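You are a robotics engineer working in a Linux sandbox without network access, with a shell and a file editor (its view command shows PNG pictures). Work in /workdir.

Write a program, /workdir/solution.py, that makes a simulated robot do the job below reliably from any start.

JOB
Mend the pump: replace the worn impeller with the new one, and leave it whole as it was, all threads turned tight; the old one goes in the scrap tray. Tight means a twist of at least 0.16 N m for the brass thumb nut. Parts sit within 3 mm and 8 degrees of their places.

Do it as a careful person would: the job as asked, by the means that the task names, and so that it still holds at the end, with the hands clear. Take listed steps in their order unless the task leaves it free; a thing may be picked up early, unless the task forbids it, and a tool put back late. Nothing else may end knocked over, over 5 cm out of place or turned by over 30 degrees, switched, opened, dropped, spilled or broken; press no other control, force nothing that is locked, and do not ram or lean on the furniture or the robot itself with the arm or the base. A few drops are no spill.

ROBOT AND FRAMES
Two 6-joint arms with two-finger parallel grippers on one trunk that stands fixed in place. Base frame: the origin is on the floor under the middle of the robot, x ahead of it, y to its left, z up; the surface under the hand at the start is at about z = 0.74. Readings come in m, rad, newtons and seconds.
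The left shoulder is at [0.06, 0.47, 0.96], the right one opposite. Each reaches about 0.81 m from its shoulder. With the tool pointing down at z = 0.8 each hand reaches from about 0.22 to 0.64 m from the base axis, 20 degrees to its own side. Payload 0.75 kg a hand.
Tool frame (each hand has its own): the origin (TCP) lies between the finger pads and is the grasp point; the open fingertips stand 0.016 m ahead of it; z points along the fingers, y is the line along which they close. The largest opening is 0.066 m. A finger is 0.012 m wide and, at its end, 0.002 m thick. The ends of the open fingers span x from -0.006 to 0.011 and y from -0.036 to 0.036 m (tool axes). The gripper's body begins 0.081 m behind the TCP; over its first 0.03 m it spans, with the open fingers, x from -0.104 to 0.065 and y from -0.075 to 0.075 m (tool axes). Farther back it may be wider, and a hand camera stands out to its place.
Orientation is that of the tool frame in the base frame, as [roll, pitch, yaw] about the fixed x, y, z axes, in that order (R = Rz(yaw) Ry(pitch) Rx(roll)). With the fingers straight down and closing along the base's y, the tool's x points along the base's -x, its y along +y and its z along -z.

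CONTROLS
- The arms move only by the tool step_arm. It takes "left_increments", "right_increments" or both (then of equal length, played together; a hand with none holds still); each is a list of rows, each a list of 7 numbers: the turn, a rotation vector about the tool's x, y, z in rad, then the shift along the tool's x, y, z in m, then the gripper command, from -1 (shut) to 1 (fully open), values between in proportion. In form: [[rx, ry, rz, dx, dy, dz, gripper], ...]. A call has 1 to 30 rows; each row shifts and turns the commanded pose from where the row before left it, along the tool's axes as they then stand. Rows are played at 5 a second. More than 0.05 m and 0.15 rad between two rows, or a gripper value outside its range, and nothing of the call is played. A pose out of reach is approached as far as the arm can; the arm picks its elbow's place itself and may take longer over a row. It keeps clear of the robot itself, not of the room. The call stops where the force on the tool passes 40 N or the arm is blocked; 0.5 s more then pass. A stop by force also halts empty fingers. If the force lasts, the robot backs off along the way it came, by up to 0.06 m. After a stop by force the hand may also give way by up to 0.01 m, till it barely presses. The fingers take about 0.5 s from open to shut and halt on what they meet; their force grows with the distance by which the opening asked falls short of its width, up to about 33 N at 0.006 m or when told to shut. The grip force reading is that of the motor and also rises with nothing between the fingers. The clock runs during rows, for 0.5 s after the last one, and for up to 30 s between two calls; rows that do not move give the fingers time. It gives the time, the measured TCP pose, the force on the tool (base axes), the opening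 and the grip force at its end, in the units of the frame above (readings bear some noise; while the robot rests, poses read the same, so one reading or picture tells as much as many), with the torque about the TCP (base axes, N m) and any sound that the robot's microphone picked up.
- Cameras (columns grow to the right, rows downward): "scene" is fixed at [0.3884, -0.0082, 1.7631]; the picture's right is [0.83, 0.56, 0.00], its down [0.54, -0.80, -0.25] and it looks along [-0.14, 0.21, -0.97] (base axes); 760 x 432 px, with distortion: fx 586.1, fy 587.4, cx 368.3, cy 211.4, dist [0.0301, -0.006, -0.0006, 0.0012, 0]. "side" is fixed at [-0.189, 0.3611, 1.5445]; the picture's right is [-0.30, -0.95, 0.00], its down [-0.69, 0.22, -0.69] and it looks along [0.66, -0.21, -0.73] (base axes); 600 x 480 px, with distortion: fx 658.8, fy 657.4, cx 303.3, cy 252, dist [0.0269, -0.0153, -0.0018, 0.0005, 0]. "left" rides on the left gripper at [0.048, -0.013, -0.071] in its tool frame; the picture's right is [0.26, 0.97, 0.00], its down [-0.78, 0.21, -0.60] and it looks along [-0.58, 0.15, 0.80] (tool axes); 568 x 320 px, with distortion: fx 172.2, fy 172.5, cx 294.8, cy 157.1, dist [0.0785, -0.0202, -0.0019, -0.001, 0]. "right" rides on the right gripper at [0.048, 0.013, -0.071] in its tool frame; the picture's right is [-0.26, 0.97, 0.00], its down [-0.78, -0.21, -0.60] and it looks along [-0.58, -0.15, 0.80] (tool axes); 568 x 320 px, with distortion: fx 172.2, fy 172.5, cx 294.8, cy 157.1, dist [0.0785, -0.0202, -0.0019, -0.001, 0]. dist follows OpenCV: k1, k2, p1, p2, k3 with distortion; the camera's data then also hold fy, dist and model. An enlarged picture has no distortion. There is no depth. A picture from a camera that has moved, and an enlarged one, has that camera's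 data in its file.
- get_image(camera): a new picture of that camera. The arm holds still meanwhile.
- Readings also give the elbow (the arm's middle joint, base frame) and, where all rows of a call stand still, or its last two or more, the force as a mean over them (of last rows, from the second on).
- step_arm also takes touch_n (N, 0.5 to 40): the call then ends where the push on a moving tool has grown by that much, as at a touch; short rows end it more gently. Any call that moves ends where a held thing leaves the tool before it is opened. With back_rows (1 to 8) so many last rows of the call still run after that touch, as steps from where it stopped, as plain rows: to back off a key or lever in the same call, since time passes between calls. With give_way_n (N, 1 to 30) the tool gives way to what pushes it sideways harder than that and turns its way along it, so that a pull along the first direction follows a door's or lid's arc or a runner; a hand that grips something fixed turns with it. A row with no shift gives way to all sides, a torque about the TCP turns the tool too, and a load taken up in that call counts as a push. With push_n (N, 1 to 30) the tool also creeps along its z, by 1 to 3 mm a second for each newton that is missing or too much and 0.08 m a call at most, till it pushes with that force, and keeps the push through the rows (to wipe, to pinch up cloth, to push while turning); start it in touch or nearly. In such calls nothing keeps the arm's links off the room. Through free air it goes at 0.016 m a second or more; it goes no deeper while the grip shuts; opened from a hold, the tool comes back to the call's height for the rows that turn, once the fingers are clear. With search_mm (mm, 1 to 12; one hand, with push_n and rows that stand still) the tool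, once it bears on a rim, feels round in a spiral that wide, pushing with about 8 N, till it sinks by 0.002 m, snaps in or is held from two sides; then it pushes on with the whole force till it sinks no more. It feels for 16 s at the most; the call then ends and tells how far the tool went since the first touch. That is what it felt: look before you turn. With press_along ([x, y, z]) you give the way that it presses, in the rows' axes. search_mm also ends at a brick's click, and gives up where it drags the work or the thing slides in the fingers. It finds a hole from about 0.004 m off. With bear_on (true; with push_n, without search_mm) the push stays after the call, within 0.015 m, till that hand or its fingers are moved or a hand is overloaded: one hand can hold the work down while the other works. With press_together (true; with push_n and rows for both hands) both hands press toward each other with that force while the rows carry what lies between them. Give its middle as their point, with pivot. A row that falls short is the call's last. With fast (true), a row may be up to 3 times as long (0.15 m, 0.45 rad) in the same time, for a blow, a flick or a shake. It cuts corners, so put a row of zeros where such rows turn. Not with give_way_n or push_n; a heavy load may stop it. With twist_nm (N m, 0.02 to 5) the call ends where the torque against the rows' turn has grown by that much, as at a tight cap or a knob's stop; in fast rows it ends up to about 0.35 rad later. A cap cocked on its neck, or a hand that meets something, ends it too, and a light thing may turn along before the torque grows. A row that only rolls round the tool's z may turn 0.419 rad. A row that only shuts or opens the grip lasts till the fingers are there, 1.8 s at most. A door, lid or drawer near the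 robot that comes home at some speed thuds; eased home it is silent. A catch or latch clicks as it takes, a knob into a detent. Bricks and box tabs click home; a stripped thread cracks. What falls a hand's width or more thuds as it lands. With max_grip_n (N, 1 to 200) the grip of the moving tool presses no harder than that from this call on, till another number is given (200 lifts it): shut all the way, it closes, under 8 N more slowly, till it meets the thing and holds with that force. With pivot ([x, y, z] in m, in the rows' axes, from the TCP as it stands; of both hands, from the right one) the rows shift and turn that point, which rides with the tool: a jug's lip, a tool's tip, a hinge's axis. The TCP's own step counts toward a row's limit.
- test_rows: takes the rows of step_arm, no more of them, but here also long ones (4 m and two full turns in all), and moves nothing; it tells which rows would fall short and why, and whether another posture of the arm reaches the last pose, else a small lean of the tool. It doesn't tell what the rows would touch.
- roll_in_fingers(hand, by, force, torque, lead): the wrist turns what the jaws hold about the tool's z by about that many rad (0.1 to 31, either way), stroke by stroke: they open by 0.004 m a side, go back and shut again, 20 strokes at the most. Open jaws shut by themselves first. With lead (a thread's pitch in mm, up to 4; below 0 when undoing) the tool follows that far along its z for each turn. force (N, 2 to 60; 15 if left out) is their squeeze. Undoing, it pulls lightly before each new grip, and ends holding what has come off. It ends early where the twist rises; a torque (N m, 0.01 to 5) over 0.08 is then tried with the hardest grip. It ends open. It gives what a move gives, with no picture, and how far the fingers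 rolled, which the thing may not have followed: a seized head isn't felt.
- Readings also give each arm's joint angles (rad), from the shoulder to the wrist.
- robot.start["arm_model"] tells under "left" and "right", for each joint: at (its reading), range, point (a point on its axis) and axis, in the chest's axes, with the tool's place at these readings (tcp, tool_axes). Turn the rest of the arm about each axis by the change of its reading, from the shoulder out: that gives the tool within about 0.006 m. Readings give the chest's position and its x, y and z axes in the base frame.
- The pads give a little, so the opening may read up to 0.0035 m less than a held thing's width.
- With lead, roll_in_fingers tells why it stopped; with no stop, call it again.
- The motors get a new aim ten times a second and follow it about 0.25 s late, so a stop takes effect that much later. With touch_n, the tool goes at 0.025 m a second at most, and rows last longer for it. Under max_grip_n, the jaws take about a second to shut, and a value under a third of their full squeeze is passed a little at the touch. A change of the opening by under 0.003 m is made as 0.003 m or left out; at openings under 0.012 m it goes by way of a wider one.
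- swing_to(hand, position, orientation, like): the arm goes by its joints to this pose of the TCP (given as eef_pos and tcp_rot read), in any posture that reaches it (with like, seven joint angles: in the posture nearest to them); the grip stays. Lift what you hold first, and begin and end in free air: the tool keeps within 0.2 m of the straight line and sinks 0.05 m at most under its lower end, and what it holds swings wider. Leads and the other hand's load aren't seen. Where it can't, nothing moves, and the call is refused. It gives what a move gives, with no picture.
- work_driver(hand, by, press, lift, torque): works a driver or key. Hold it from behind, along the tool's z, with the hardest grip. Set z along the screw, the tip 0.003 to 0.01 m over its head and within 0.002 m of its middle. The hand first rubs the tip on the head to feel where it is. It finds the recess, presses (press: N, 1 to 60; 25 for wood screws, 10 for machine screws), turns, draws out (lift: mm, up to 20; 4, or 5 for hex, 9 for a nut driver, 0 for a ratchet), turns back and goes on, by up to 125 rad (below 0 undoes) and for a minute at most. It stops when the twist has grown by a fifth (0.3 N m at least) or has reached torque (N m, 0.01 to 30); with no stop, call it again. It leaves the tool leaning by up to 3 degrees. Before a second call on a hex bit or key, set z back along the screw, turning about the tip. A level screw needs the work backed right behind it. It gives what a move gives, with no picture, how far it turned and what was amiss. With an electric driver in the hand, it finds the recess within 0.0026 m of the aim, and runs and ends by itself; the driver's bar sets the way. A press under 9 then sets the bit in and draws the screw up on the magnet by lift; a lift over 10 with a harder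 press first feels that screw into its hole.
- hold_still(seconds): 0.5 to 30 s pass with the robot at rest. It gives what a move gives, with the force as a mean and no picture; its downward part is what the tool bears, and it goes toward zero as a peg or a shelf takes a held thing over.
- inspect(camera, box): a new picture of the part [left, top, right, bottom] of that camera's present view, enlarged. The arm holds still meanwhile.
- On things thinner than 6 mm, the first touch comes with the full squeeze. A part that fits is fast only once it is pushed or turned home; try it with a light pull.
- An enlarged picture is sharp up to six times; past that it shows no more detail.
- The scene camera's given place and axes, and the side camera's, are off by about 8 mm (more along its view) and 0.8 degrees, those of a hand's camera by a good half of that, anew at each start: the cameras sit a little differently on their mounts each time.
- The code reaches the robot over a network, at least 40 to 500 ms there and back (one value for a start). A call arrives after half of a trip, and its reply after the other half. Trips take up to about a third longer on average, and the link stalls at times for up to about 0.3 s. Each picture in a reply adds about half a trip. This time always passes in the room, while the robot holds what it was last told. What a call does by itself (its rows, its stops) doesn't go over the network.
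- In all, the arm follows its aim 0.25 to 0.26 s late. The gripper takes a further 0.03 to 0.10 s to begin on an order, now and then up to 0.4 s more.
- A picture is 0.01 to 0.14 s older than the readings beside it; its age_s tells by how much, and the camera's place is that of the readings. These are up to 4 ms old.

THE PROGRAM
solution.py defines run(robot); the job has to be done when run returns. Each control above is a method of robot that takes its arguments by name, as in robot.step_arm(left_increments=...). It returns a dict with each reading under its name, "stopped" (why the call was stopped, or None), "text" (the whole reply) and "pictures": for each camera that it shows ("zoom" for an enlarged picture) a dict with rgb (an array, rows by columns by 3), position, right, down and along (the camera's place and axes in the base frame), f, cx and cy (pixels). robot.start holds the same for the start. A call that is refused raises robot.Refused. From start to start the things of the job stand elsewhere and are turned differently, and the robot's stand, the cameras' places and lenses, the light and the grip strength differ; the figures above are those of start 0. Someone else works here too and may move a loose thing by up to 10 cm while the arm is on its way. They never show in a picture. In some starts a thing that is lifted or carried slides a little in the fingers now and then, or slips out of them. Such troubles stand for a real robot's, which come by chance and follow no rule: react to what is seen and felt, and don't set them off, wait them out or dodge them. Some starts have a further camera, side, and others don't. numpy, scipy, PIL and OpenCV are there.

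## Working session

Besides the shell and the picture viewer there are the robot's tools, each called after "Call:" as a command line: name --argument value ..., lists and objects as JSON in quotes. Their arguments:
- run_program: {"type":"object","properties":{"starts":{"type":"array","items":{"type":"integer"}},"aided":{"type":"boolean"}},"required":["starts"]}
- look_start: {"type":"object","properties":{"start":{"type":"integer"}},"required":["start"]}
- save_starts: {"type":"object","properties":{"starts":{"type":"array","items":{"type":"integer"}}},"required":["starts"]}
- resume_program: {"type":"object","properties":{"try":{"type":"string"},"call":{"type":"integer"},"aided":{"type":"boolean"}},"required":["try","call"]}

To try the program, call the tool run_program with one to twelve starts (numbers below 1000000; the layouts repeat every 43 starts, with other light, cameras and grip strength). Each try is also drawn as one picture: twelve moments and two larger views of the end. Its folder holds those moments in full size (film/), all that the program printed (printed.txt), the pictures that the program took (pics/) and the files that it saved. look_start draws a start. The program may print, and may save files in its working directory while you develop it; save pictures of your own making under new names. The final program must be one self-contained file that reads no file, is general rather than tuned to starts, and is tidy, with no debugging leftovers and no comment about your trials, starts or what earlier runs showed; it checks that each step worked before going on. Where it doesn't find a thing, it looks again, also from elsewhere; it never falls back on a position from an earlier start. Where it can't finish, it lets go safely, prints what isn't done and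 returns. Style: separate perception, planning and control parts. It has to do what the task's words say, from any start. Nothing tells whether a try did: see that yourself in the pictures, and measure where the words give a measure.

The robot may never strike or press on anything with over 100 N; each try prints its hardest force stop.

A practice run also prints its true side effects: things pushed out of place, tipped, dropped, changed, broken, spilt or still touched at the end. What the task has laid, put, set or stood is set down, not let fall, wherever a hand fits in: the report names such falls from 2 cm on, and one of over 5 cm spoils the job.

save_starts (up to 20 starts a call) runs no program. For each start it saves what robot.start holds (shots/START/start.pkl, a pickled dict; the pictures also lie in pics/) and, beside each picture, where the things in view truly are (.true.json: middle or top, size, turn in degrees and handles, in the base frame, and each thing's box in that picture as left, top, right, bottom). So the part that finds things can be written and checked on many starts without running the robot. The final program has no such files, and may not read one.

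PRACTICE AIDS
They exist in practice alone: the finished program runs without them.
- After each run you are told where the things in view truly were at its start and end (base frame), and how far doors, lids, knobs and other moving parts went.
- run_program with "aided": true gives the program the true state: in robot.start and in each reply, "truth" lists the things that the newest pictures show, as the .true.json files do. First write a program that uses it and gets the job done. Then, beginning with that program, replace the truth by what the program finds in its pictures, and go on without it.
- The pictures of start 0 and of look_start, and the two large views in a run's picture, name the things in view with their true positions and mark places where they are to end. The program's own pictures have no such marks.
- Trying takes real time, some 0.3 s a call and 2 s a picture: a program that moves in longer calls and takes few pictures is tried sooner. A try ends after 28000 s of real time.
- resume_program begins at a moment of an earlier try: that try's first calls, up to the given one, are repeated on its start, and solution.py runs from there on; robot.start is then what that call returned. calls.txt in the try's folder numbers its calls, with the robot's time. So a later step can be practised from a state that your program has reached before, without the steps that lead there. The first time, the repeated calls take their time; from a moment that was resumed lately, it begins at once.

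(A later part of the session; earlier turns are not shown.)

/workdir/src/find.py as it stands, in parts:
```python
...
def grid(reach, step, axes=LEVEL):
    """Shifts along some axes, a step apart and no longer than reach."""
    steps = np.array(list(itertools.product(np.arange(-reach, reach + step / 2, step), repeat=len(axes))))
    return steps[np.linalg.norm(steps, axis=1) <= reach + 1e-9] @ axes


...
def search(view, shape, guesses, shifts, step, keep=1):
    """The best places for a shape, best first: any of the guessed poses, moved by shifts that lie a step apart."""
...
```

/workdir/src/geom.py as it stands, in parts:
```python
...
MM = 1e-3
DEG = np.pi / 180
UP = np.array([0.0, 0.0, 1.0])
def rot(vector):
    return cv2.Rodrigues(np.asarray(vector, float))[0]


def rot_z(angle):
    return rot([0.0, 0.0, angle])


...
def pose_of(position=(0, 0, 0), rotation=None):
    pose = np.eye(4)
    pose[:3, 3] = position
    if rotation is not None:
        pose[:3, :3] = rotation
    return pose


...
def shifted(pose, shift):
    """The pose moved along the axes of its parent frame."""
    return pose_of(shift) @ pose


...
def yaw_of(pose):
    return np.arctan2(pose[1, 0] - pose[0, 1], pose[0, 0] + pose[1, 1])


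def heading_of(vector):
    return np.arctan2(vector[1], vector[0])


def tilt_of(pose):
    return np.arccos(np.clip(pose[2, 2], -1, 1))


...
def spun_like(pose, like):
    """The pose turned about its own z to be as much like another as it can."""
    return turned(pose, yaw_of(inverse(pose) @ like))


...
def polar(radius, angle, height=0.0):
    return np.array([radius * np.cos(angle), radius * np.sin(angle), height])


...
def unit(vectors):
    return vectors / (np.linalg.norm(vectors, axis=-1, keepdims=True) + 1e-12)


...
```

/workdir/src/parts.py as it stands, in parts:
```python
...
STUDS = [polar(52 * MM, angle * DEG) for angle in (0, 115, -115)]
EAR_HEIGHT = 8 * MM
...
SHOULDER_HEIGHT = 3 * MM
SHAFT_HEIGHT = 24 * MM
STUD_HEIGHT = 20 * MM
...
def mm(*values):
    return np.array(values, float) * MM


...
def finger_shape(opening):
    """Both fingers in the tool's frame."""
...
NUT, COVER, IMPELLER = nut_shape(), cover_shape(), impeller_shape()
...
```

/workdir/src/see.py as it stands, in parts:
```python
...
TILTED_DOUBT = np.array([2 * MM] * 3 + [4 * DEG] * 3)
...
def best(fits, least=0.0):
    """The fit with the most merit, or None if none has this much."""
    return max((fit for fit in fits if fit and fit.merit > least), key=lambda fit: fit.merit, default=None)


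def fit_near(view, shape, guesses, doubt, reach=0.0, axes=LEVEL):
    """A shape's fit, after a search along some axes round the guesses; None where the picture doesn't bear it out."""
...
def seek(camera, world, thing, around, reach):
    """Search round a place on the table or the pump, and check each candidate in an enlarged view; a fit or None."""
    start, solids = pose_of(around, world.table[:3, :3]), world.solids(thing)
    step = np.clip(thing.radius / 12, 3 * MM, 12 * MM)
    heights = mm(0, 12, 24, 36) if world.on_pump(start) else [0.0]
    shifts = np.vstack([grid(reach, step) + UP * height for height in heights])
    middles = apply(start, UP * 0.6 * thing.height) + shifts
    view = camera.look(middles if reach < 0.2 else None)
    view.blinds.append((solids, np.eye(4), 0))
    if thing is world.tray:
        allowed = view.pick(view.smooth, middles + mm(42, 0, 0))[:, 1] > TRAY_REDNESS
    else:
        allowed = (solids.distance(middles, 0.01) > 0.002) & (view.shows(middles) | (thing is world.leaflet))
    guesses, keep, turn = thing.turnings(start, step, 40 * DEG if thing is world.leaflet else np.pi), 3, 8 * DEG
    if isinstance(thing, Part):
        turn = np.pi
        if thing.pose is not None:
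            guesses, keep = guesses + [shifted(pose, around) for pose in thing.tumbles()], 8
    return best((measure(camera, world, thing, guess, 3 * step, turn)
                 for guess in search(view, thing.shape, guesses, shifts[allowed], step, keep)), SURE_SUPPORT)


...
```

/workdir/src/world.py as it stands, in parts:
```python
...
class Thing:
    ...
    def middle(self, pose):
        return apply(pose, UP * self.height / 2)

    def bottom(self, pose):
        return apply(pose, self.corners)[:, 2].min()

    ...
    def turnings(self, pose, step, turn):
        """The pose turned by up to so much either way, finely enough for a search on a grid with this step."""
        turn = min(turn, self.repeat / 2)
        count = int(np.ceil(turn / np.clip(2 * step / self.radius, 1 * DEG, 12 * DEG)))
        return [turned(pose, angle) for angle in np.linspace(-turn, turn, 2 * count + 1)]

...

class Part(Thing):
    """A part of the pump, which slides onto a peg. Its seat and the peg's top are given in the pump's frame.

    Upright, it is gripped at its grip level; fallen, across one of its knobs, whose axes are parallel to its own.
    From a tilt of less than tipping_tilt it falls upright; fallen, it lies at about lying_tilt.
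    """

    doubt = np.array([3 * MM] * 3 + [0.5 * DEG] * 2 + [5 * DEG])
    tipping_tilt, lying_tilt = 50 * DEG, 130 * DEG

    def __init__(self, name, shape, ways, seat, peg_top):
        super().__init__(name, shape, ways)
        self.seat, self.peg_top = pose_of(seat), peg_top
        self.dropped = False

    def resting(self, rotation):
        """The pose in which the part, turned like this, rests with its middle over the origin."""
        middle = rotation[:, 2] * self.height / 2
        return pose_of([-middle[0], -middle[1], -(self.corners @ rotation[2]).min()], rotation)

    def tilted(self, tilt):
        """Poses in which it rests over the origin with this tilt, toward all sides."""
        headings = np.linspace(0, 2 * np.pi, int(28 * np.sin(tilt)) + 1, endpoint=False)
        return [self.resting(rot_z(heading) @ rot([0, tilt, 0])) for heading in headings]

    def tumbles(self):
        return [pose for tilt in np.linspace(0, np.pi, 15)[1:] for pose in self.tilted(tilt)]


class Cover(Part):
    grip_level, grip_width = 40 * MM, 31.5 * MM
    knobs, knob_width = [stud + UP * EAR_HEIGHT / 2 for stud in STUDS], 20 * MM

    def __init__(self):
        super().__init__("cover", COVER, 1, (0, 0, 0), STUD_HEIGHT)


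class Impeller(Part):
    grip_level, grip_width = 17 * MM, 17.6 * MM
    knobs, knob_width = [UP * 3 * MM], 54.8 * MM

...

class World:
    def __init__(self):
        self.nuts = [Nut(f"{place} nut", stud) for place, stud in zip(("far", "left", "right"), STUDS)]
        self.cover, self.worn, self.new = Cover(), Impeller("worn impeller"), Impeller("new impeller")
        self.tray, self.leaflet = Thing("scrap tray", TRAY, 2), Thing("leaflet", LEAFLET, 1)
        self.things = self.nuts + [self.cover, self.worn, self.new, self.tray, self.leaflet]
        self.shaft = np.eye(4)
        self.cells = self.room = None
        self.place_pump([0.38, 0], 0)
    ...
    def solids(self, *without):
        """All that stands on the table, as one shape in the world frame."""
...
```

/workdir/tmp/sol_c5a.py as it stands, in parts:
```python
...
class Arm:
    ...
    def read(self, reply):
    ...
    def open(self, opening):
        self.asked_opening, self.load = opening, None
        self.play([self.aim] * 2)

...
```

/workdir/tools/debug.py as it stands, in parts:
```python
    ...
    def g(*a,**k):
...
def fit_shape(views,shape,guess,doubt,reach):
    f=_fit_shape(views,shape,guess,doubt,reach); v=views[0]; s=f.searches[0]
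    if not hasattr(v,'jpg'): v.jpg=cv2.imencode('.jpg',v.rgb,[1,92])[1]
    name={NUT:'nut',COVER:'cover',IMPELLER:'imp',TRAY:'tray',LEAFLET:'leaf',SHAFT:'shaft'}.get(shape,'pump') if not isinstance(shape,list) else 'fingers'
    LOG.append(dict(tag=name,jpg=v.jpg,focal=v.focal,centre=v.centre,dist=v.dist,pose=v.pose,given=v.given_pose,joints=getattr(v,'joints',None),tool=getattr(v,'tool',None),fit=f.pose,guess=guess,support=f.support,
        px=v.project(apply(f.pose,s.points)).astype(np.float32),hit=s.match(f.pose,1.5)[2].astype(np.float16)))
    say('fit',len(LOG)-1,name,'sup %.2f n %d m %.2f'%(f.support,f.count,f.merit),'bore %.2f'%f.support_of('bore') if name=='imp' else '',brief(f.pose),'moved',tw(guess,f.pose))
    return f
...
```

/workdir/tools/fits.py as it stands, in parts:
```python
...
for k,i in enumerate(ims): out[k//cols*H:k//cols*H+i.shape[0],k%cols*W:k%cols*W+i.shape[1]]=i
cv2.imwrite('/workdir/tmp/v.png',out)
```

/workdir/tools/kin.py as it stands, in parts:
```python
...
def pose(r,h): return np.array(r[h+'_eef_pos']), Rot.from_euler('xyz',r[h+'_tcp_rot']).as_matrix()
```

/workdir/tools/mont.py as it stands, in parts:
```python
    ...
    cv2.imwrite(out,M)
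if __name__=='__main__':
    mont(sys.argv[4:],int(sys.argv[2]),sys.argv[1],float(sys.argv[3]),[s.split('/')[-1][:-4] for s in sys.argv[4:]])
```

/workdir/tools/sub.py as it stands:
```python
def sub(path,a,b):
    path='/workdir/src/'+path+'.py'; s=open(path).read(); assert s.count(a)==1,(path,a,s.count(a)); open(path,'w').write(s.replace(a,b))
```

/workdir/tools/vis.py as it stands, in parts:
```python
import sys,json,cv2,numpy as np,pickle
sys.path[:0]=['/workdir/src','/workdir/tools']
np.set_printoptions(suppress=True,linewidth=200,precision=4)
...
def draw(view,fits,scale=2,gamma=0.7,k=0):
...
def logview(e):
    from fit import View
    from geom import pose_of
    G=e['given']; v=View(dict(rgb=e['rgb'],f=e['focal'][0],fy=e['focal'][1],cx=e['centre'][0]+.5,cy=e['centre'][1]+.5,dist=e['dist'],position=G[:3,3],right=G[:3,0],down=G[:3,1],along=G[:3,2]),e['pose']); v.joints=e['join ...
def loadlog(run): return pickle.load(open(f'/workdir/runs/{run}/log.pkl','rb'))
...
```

```bash
cd /workdir && cat > tmp/f1.py <<'EOF'
# offline: seek fallen parts in logged pictures
import sys; sys.path[:0]=['/workdir/src','/workdir/tools']
from vis import *
import see
from see import *
import time,glob,re
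def world_of(D,call):
    d=[pickle.loads(s) for c,s in D['ck'].items() if c<=call][-1]
    w=World(); vars(w).update(d['world'])
    for t,(p,m,n) in zip(w.things,d['things']): t.pose=p
    return w
def lv(e,w=0.066):
    e=dict(e); e['rgb']=cv2.imdecode(e['jpg'],1); v=logview(e)
    if e['tool'] is not None: v.blinds=[(finger_shape(w),e['tool'],1.2*MM)]
    v.tool=e['tool']
    return v
class Cam:
    def __init__(s,e,w=.043): s.e,s.w=e,w
    def look(s,p=None): return lv(s.e,s.w)
_fs=see.fit_shape; FITS=[]
def fs(*a): f=_fs(*a); FITS.append(f); return f
see.fit_shape=fs
CASES=[('34',720,'cover',[80,83,87,90],0),('36',608,'cover',[91,95,98],0),('40',520,'cover',[85],0),('44',436,'nut',[64,60,62],1),('38',782,'worn',[136,137,138],1),('37',658,'cover',[230,231,235],1)]
if __name__=='__main__':
    ims=[]
    for r,call,name,ks,onp in CASES:
        if sys.argv[1:] and r not in sys.argv[1:]: continue
        D=loadlog('029_start'+r); w=world_of(D,call); th=w.nuts[1] if name=='nut' else getattr(w,name)
        for k in ks:
            FITS.clear(); t=time.time(); c=Cam(D['log'][k],{'nut':.033,'worn':.029,'cover':.043}[name])
            f=seek(c,w,th,(w.pump if onp else w.table)[:3,3],.07 if onp else .15)
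            top=sorted(FITS,key=lambda f:-f.merit); g=f or top[0]
            print(r,k,'hand' if D['log'][k]['tool'] is not None else 'fixed','OK ' if f else 'no ',(th.middle(g.pose)*1e3).round(1),'tilt %.0f'%(tilt_of(g.pose)/DEG),'sup %.2f'%g.support,[(round(x.merit,2),FITS.index(x)) for x in top[:5]],'%.0fs'%(time.time()-t),flush=True)
            ims.append(cv2.resize(draw(g.searches[0].view,[g],1,.8),(426,240),interpolation=cv2.INTER_AREA))
    ims+=[ims[0]*0]*(-len(ims)%4)
    cv2.imwrite('/workdir/tmp/v.png',np.vstack([np.hstack(ims[i:i+4]) for i in range(0,len(ims),4)]))
EOF
python tmp/f1.py
```

```text
34 80 fixed no  [497.8 109.2 804.3] tilt 87 sup 0.37 [(np.float64(0.37), 0), (np.float64(0.34), 1), (np.float64(0.31), 3), (np.float64(0.29), 5), (np.float64(0.29), 4)] 29s
34 83 fixed no  [467.1 117.1 786.9] tilt 114 sup 0.50 [(np.float64(0.44), 1), (np.float64(0.39), 0), (np.float64(0.35), 4), (np.float64(0.34), 3), (np.float64(0.33), 5)] 28s
34 87 hand no  [547.8  35.1 808.4] tilt 66 sup 0.46 [(np.float64(0.43), 7), (np.float64(0.41), 4), (np.float64(0.37), 3), (np.float64(0.37), 1), (np.float64(0.37), 2)] 27s
34 90 hand no  [402.2 150.5 795.8] tilt 102 sup 0.52 [(np.float64(0.42), 2), (np.float64(0.39), 0), (np.float64(0.37), 1), (np.float64(0.36), 7), (np.float64(0.36), 4)] 24s
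36 91 fixed OK  [437.  243.7 770.2] tilt 125 sup 0.68 [(np.float64(0.68), 0), (np.float64(0.36), 2), (np.float64(0.35), 7), (np.float64(0.33), 1), (np.float64(0.32), 3)] 32s
36 95 hand OK  [438.3 245.4 769.2] tilt 125 sup 0.60 [(np.float64(0.58), 7), (np.float64(0.4), 6), (np.float64(0.39), 1), (np.float64(0.39), 2), (np.float64(0.37), 3)] 29s
36 98 hand OK  [372.9 258.6 807.4] tilt 47 sup 0.87 [(np.float64(0.65), 6), (np.float64(0.39), 2), (np.float64(0.39), 4), (np.float64(0.38), 5), (np.float64(0.35), 0)] 25s
40 85 fixed no  [462.7 151.7 788.6] tilt 115 sup 0.47 [(np.float64(0.46), 1), (np.float64(0.38), 5), (np.float64(0.36), 3), (np.float64(0.33), 4), (np.float64(0.33), 7)] 29s
44 64 fixed OK  [372.8 210.1 855.8] tilt 73 sup 0.79 [(np.float64(0.79), 2), (np.float64(0.65), 3), (np.float64(0.55), 0), (np.float64(0.51), 5), (np.float64(0.48), 4)] 15s
44 60 hand OK  [372.9 210.5 853.7] tilt 72 sup 0.75 [(np.float64(0.75), 3), (np.float64(0.53), 5), (np.float64(0.44), 7), (np.float64(0.44), 6), (np.float64(0.39), 4)] 7s
44 62 hand no  [372.1 209.1 853.2] tilt 75 sup 0.70 [(np.float64(0.54), 7), (np.float64(0.42), 1), (np.float64(0.4), 0), (np.float64(0.38), 4), (np.float64(0.36), 3)] 9s
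38 136 hand no  [355.9  49.4 859.2] tilt 152 sup 0.50 [(np.float64(0.49), 0), (np.float64(0.48), 1), (np.float64(0.46), 7), (np.float64(0.46), 6), (np.float64(0.46), 8)] 16s
38 137 hand OK  [378.3  25.8 869.5] tilt 29 sup 0.70 [(np.float64(0.69), 0), (np.float64(0.66), 1), (np.float64(0.44), 7), (np.float64(0.4), 8), (np.float64(0.39), 4)] 16s
38 138 hand OK  [361.6  59.2 863.4] tilt 119 sup 0.68 [(np.float64(0.64), 6), (np.float64(0.63), 5), (np.float64(0.61), 1), (np.float64(0.61), 0), (np.float64(0.59), 7)] 14s
37 230 hand no  [416.8  90.4 874.7] tilt 2 sup 0.49 [(np.float64(0.48), 0), (np.float64(0.43), 7), (np.float64(0.38), 6), (np.float64(0.37), 4), (np.float64(0.36), 2)] 28s
37 231 hand OK  [415.3  90.  880.7] tilt 11 sup 0.75 [(np.float64(0.7), 0), (np.float64(0.41), 7), (np.float64(0.37), 3), (np.float64(0.36), 6), (np.float64(0.36), 5)] 28s
37 235 hand no  [504.4  94.3 910.4] tilt 80 sup 0.48 [(np.float64(0.41), 0), (np.float64(0.39), 7), (np.float64(0.38), 6), (np.float64(0.37), 2), (np.float64(0.37), 1)] 26s
```

View /workdir/tmp/v.png

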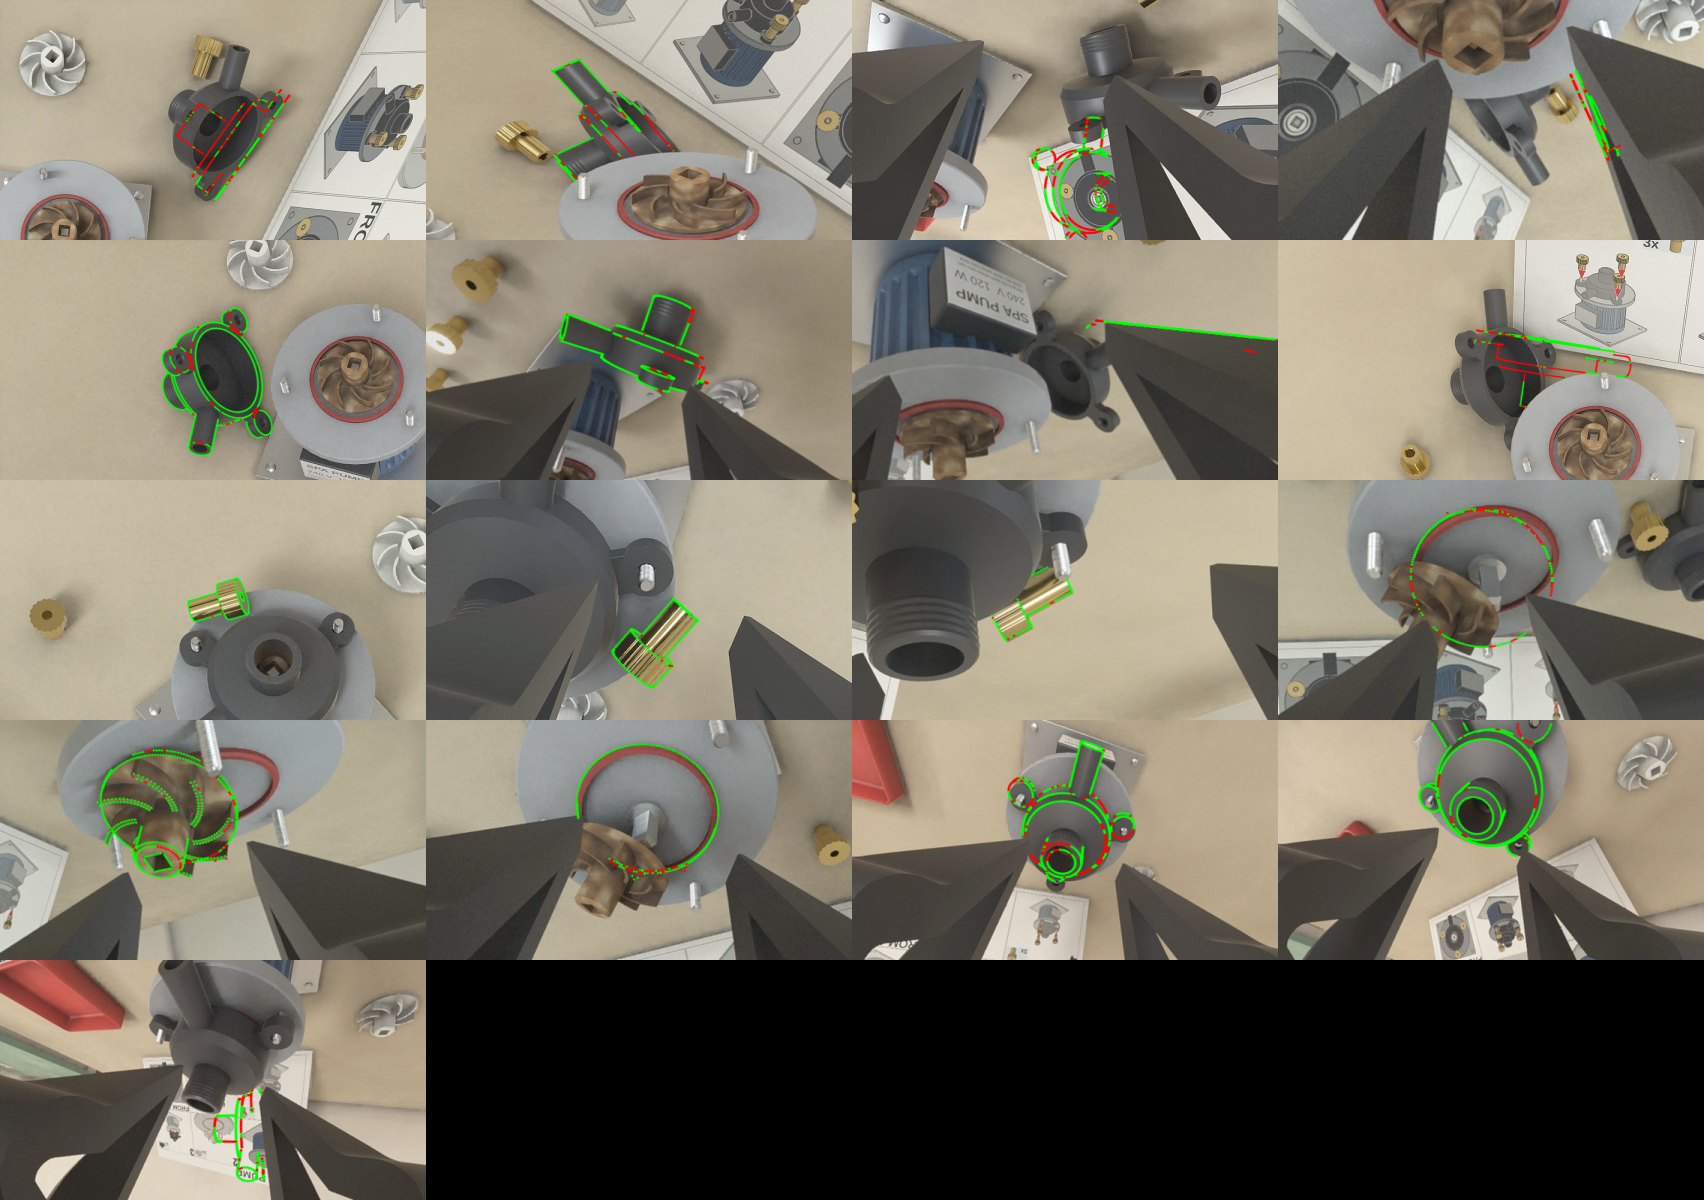

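```bash
cd /workdir && cat > tmp/r1.py <<'EOF'
import sys; sys.path[:0]=['/workdir/src','/workdir/tools']
from vis import *
from see import *
w=World()
for part,com in ((w.cover,mm(-2,0,20)),(w.new,mm(0,0,8)),(w.nuts[0],mm(0,0,22))):
    pts=part.corners
    if part is w.new: pts=np.vstack([pts,IMPELLER.points])
    # roll downhill from random directions
    rng=np.random.default_rng(0); res=[]
    for k in range(150):
        d=unit(rng.normal(size=3)); h=lambda d:((pts-com)@d).max()
        for s in [.05]*40+[.01]*30+[.002]*30:
            c=unit(d+s*rng.normal(size=(30,3))); v=((pts-com)@c.T).max(0)
            if v.min()<h(d): d=c[v.argmin()]
        res.append((round(np.arccos(-d[2])/DEG),round(heading_of(d)/DEG/3)*3 if part is w.cover and abs(d[2])<.99 else 0))
    from collections import Counter
    print(part.name,Counter(res).most_common(12))
EOF
python tmp/r1.py
```

```text
cover [((0, 0), 53), ((133, 129), 19), ((124, -69), 18), ((133, -129), 17), ((124, 69), 14), ((124, 66), 9), ((180, 0), 8), ((124, -66), 6), ((124, -54), 3), ((124, 54), 2), ((124, 51), 1)]
new impeller [((137, 0), 85), ((0, 0), 57), ((180, 0), 8)]
far nut [((77, 0), 88), ((90, 0), 35), ((180, 0), 21), ((0, 0), 6)]
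```

```bash
cd /workdir && cat > tmp/ed.py <<'EOF'
import sys; sys.path.insert(0,'/workdir/tools')
from sub import sub
s=open('src/world.py').read()
a=s.index('class Part(Thing)'); b=s.index('class World')
s=s[:a]+'''class Part(Thing):
    """A part of the pump, which slides onto a peg. Its seat and the peg's top are given in the pump's frame.

    Upright, it is gripped at its grip_level; fallen, across one of its knobs, whose axes are parallel to its own.
    From less than its tipping_tilt it falls upright, else into one of its rests: (tilt, side that is down) in degrees.
    """

    doubt = np.array([3 * MM] * 3 + [0.5 * DEG] * 2 + [5 * DEG])

    def __init__(self, name, shape, ways, seat, peg_top):
        super().__init__(name, shape, ways)
        self.seat, self.peg_top = pose_of(seat), peg_top
        self.dropped = False

    def resting(self, rotation):
        """The pose in which the part, turned like this, rests with its middle over the origin."""
        middle = rotation[:, 2] * self.height / 2
        return pose_of([-middle[0], -middle[1], -(self.corners @ rotation[2]).min()], rotation)

    def lying(self, tilt, side):
        """The poses of a rest over the origin, at all headings."""
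        rest = rot([0, tilt * DEG, 0]) @ rot_z(-side * DEG)
        headings = np.arange(0, 2 * np.pi if tilt % 180 else self.repeat, 12 * DEG)
        return [self.resting(rot_z(heading) @ rest) for heading in headings]

    def tumbles(self):
        """Poses over the origin in which a fall may leave the part: in a rest, or leaning on something."""
        leaning = [self.resting(rot(polar(ring * 13 * DEG, heading)) @ rot_z(yaw_of(self.pose)))
                   for ring in range(1, 5) for heading in np.linspace(0, 2 * np.pi, 6 * ring, endpoint=False)]
        return leaning + [pose for rest in self.rests for pose in self.lying(*rest)]


class Cover(Part):
    grip_level, grip_width = 40 * MM, 31.5 * MM
    knobs, knob_width = [stud + UP * EAR_HEIGHT / 2 for stud in STUDS], 20 * MM
    tipping_tilt, rests = 50 * DEG, [(124, 63), (124, -63), (133, 129), (133, -129), (180, 0)]

    def __init__(self):
        super().__init__("cover", COVER, 1, (0, 0, 0), STUD_HEIGHT)


class Impeller(Part):
    grip_level, grip_width = 17 * MM, 17.6 * MM
    knobs, knob_width = [UP * 3 * MM], 54.8 * MM
    tipping_tilt, rests = 60 * DEG, [(136, 0), (90, 0), (180, 0)]

    def __init__(self, name):
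        super().__init__(name, IMPELLER, 4, UP * SHOULDER_HEIGHT, SHAFT_HEIGHT)
        self.repeat = 45 * DEG

    def aligned(self, pose, like):
        return super().aligned(pose, like) if tilt_of(pose) < self.tipping_tilt else spun_like(pose, like)


class Nut(Part):
    grip_level, grip_width = 22 * MM, 21.6 * MM
    knobs, knob_width = [UP * 27 * MM], grip_width
    tipping_tilt, rests = 15 * DEG, [(90, 0), (78, 0), (180, 0)]

    def __init__(self, name, stud):
        super().__init__(name, NUT, 24, stud + UP * EAR_HEIGHT, STUD_HEIGHT)
        self.turns_on_stud = 6.6

    def topplings(self, pose):
        spot = [*self.middle(pose)[:2], self.bottom(pose)]
        return [[shifted(lying, spot) for lying in self.lying(*rest)] for rest in [(0, 0)] + self.rests]

    def aligned(self, pose, like):
        return spun_like(pose, like)


'''+s[b:]
open('src/world.py','w').write(s)
sub('see','thing.tumbles()], 8','thing.tumbles()], 6')
EOF
python tmp/ed.py; sed -i 's/(round(x.merit,2),FITS.index(x))/"%.2f@%d"%(x.merit,FITS.index(x))/; s/Cam(D\[.log.\]\[k\],{.*})/Cam(D["log"][k],{"nut":.033,"worn":.029,"cover":.043}[name])/' tmp/f1.py; python tmp/f1.py
```

```text
34 80 fixed no  [485.5 122.9 807.3] tilt 51 sup 0.38 ['0.38@3', '0.31@1', '0.30@0', '0.29@2', '0.29@5'] 24s
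34 83 fixed no  [489.8 122.9 768.1] tilt 121 sup 0.54 ['0.45@0', '0.39@2', '0.36@1', '0.34@4', '0.34@3'] 22s
34 87 hand no  [527.9   1.5 764.4] tilt 128 sup 0.45 ['0.42@0', '0.42@3', '0.34@1', '0.32@4', '0.31@2'] 23s
34 90 hand no  [363.6 119.2 768.6] tilt 124 sup 0.53 ['0.38@0', '0.37@2', '0.37@5', '0.36@1', '0.35@4'] 19s
36 91 fixed OK  [438.3 244.8 766.5] tilt 125 sup 0.68 ['0.68@0', '0.46@4', '0.32@1', '0.32@2', '0.31@3'] 24s
36 95 hand no  [450.  161.2 773. ] tilt 129 sup 0.60 ['0.51@0', '0.47@1', '0.36@5', '0.34@4', '0.32@2'] 24s
36 98 hand no  [441.8 233.5 768.7] tilt 126 sup 0.45 ['0.39@5', '0.38@4', '0.37@0', '0.36@3', '0.35@1'] 21s
40 85 fixed OK  [461.3 200.6 766.6] tilt 125 sup 0.67 ['0.61@0', '0.37@3', '0.36@2', '0.34@4', '0.32@1'] 25s
44 64 fixed OK  [372.6 209.9 856.6] tilt 73 sup 0.79 ['0.79@2', '0.65@3', '0.59@1', '0.52@0', '0.48@5'] 9s
44 60 hand OK  [372.8 210.4 853.8] tilt 72 sup 0.75 ['0.75@1', '0.51@3', '0.42@5', '0.39@4', '0.35@2'] 4s
44 62 hand OK  [371.7 209.  854.3] tilt 74 sup 0.77 ['0.58@5', '0.39@0', '0.37@4', '0.36@3', '0.32@1'] 6s
38 136 hand OK  [378.2  24.8 869.5] tilt 29 sup 0.66 ['0.59@7', '0.59@6', '0.48@3', '0.48@2', '0.46@1'] 9s
38 137 hand OK  [378.3  25.8 869.5] tilt 29 sup 0.71 ['0.69@0', '0.67@1', '0.40@4', '0.40@2', '0.37@3'] 10s
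38 138 hand OK  [356.3  63.5 858.7] tilt 178 sup 0.68 ['0.65@0', '0.64@1', '0.54@9', '0.54@3', '0.53@10'] 9s
37 230 hand OK  [415.1  90.2 880.7] tilt 10 sup 0.72 ['0.71@0', '0.39@5', '0.38@3', '0.38@2', '0.37@4'] 26s
37 231 hand OK  [415.3  90.  880.7] tilt 11 sup 0.75 ['0.70@0', '0.38@3', '0.34@1', '0.30@5', '0.30@2'] 25s
37 235 hand OK  [415.2  89.8 881. ] tilt 10 sup 0.72 ['0.69@0', '0.50@4', '0.47@5', '0.40@1', '0.38@3'] 24s
```

View /workdir/tmp/v.png

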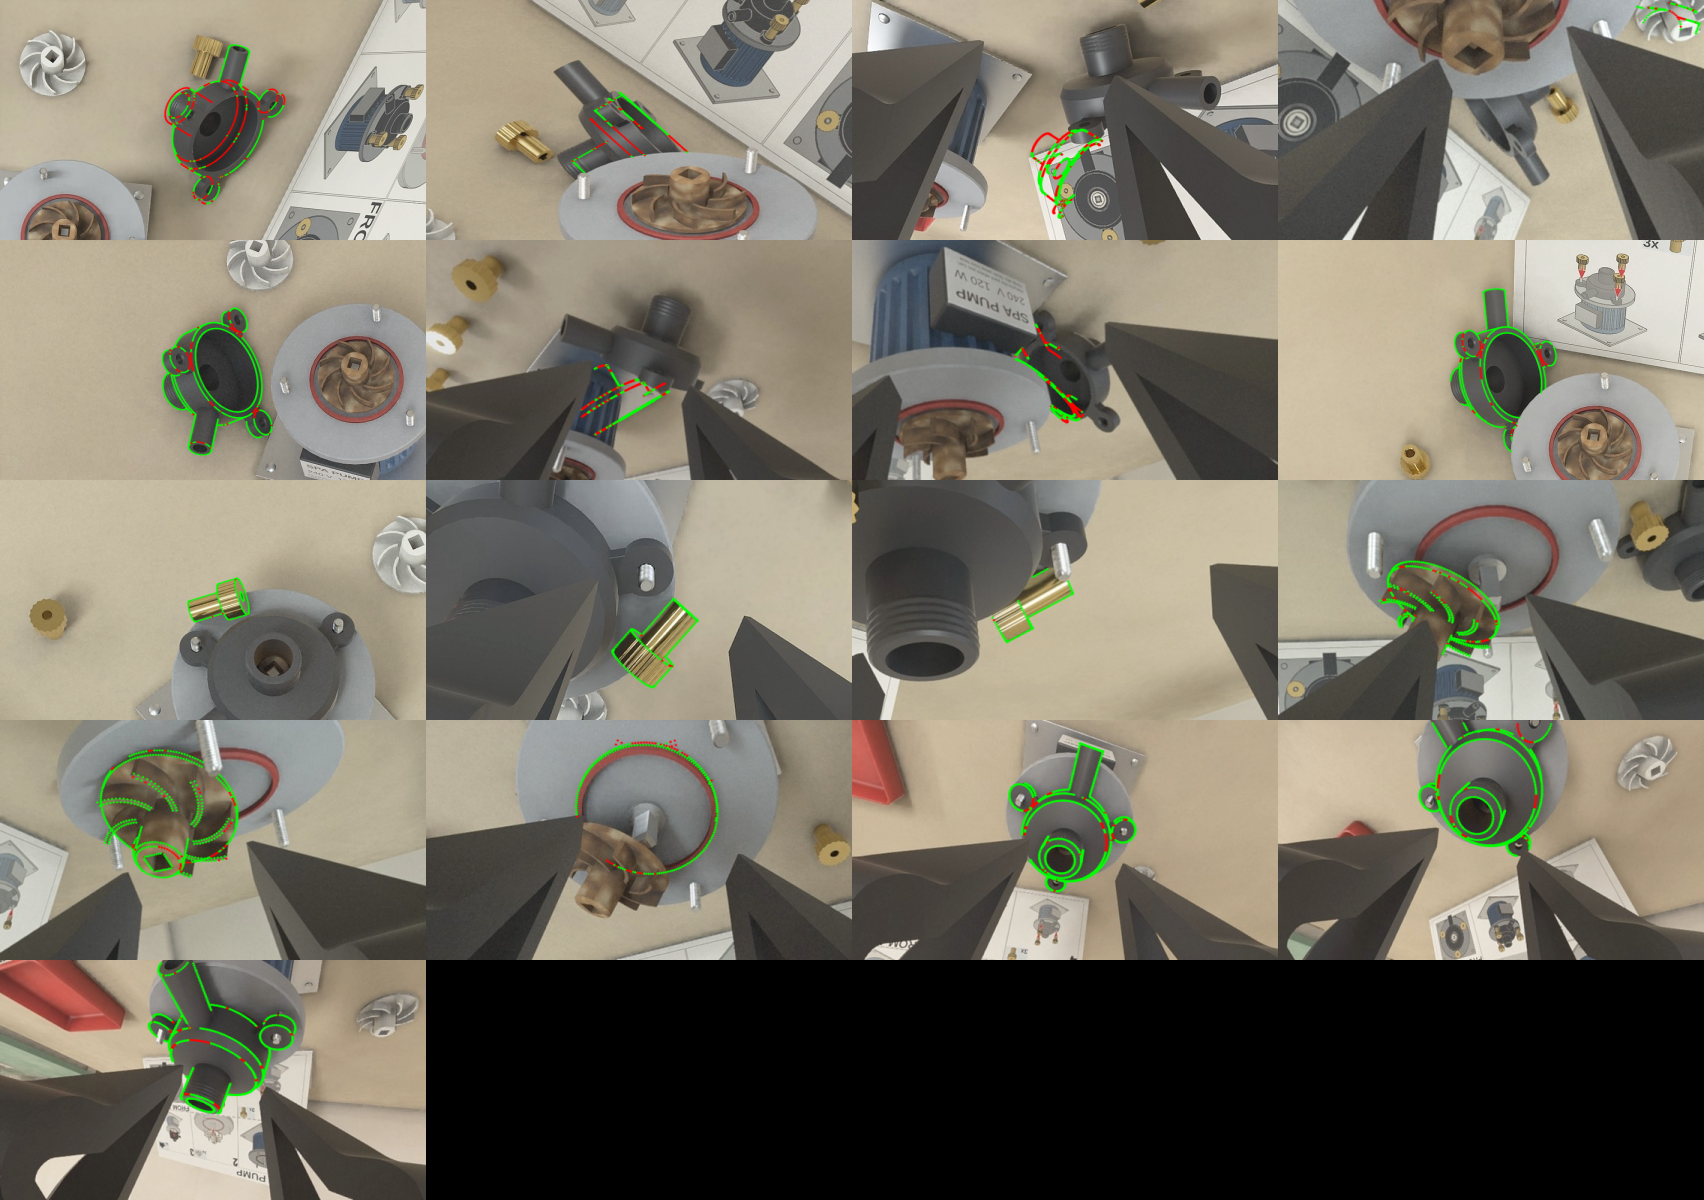

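```bash
cd /workdir && cat > tmp/f2.py <<'EOF'
import sys; sys.path[:0]=['/workdir/tmp']
from f1 import *
from find import EdgeMap
for r,call,k,at in (('34',720,80,(.481,.129)),('36',608,91,(.438,.245)),('40',520,85,(.461,.2))):
    D=loadlog('029_start'+r); w=world_of(D,call); v=lv(D['log'][k]); c=w.cover; v.blinds=[(w.solids(c),np.eye(4),0)]
    g=[shifted(p,[*at,.74]) for side in range(0,360,20) for p in c.lying(124,side)]
    fs_=[fit_near(v,COVER,c.turnings(x,.0015,.3),TILTED_DOUBT,.009) for x in search(v,COVER,g,grid(.03,.004),.004,3)]
    f=best(fs_); d=-f.pose[2,:3]
    print(r,'%.2f'%f.merit,'tilt %.0f side %.0f'%(tilt_of(f.pose)/DEG,heading_of(d)/DEG),c.middle(f.pose),c.bottom(f.pose))
EOF
python tmp/f2.py
```

```text
34 0.64 tilt 123 side -46 [0.4882 0.1329 0.7675] 0.7385512670938787
36 0.68 tilt 125 side 71 [0.4382 0.2447 0.7666] 0.7379382297972433
40 0.61 tilt 125 side -72 [0.4602 0.2001 0.769 ] 0.7404078555834072
```

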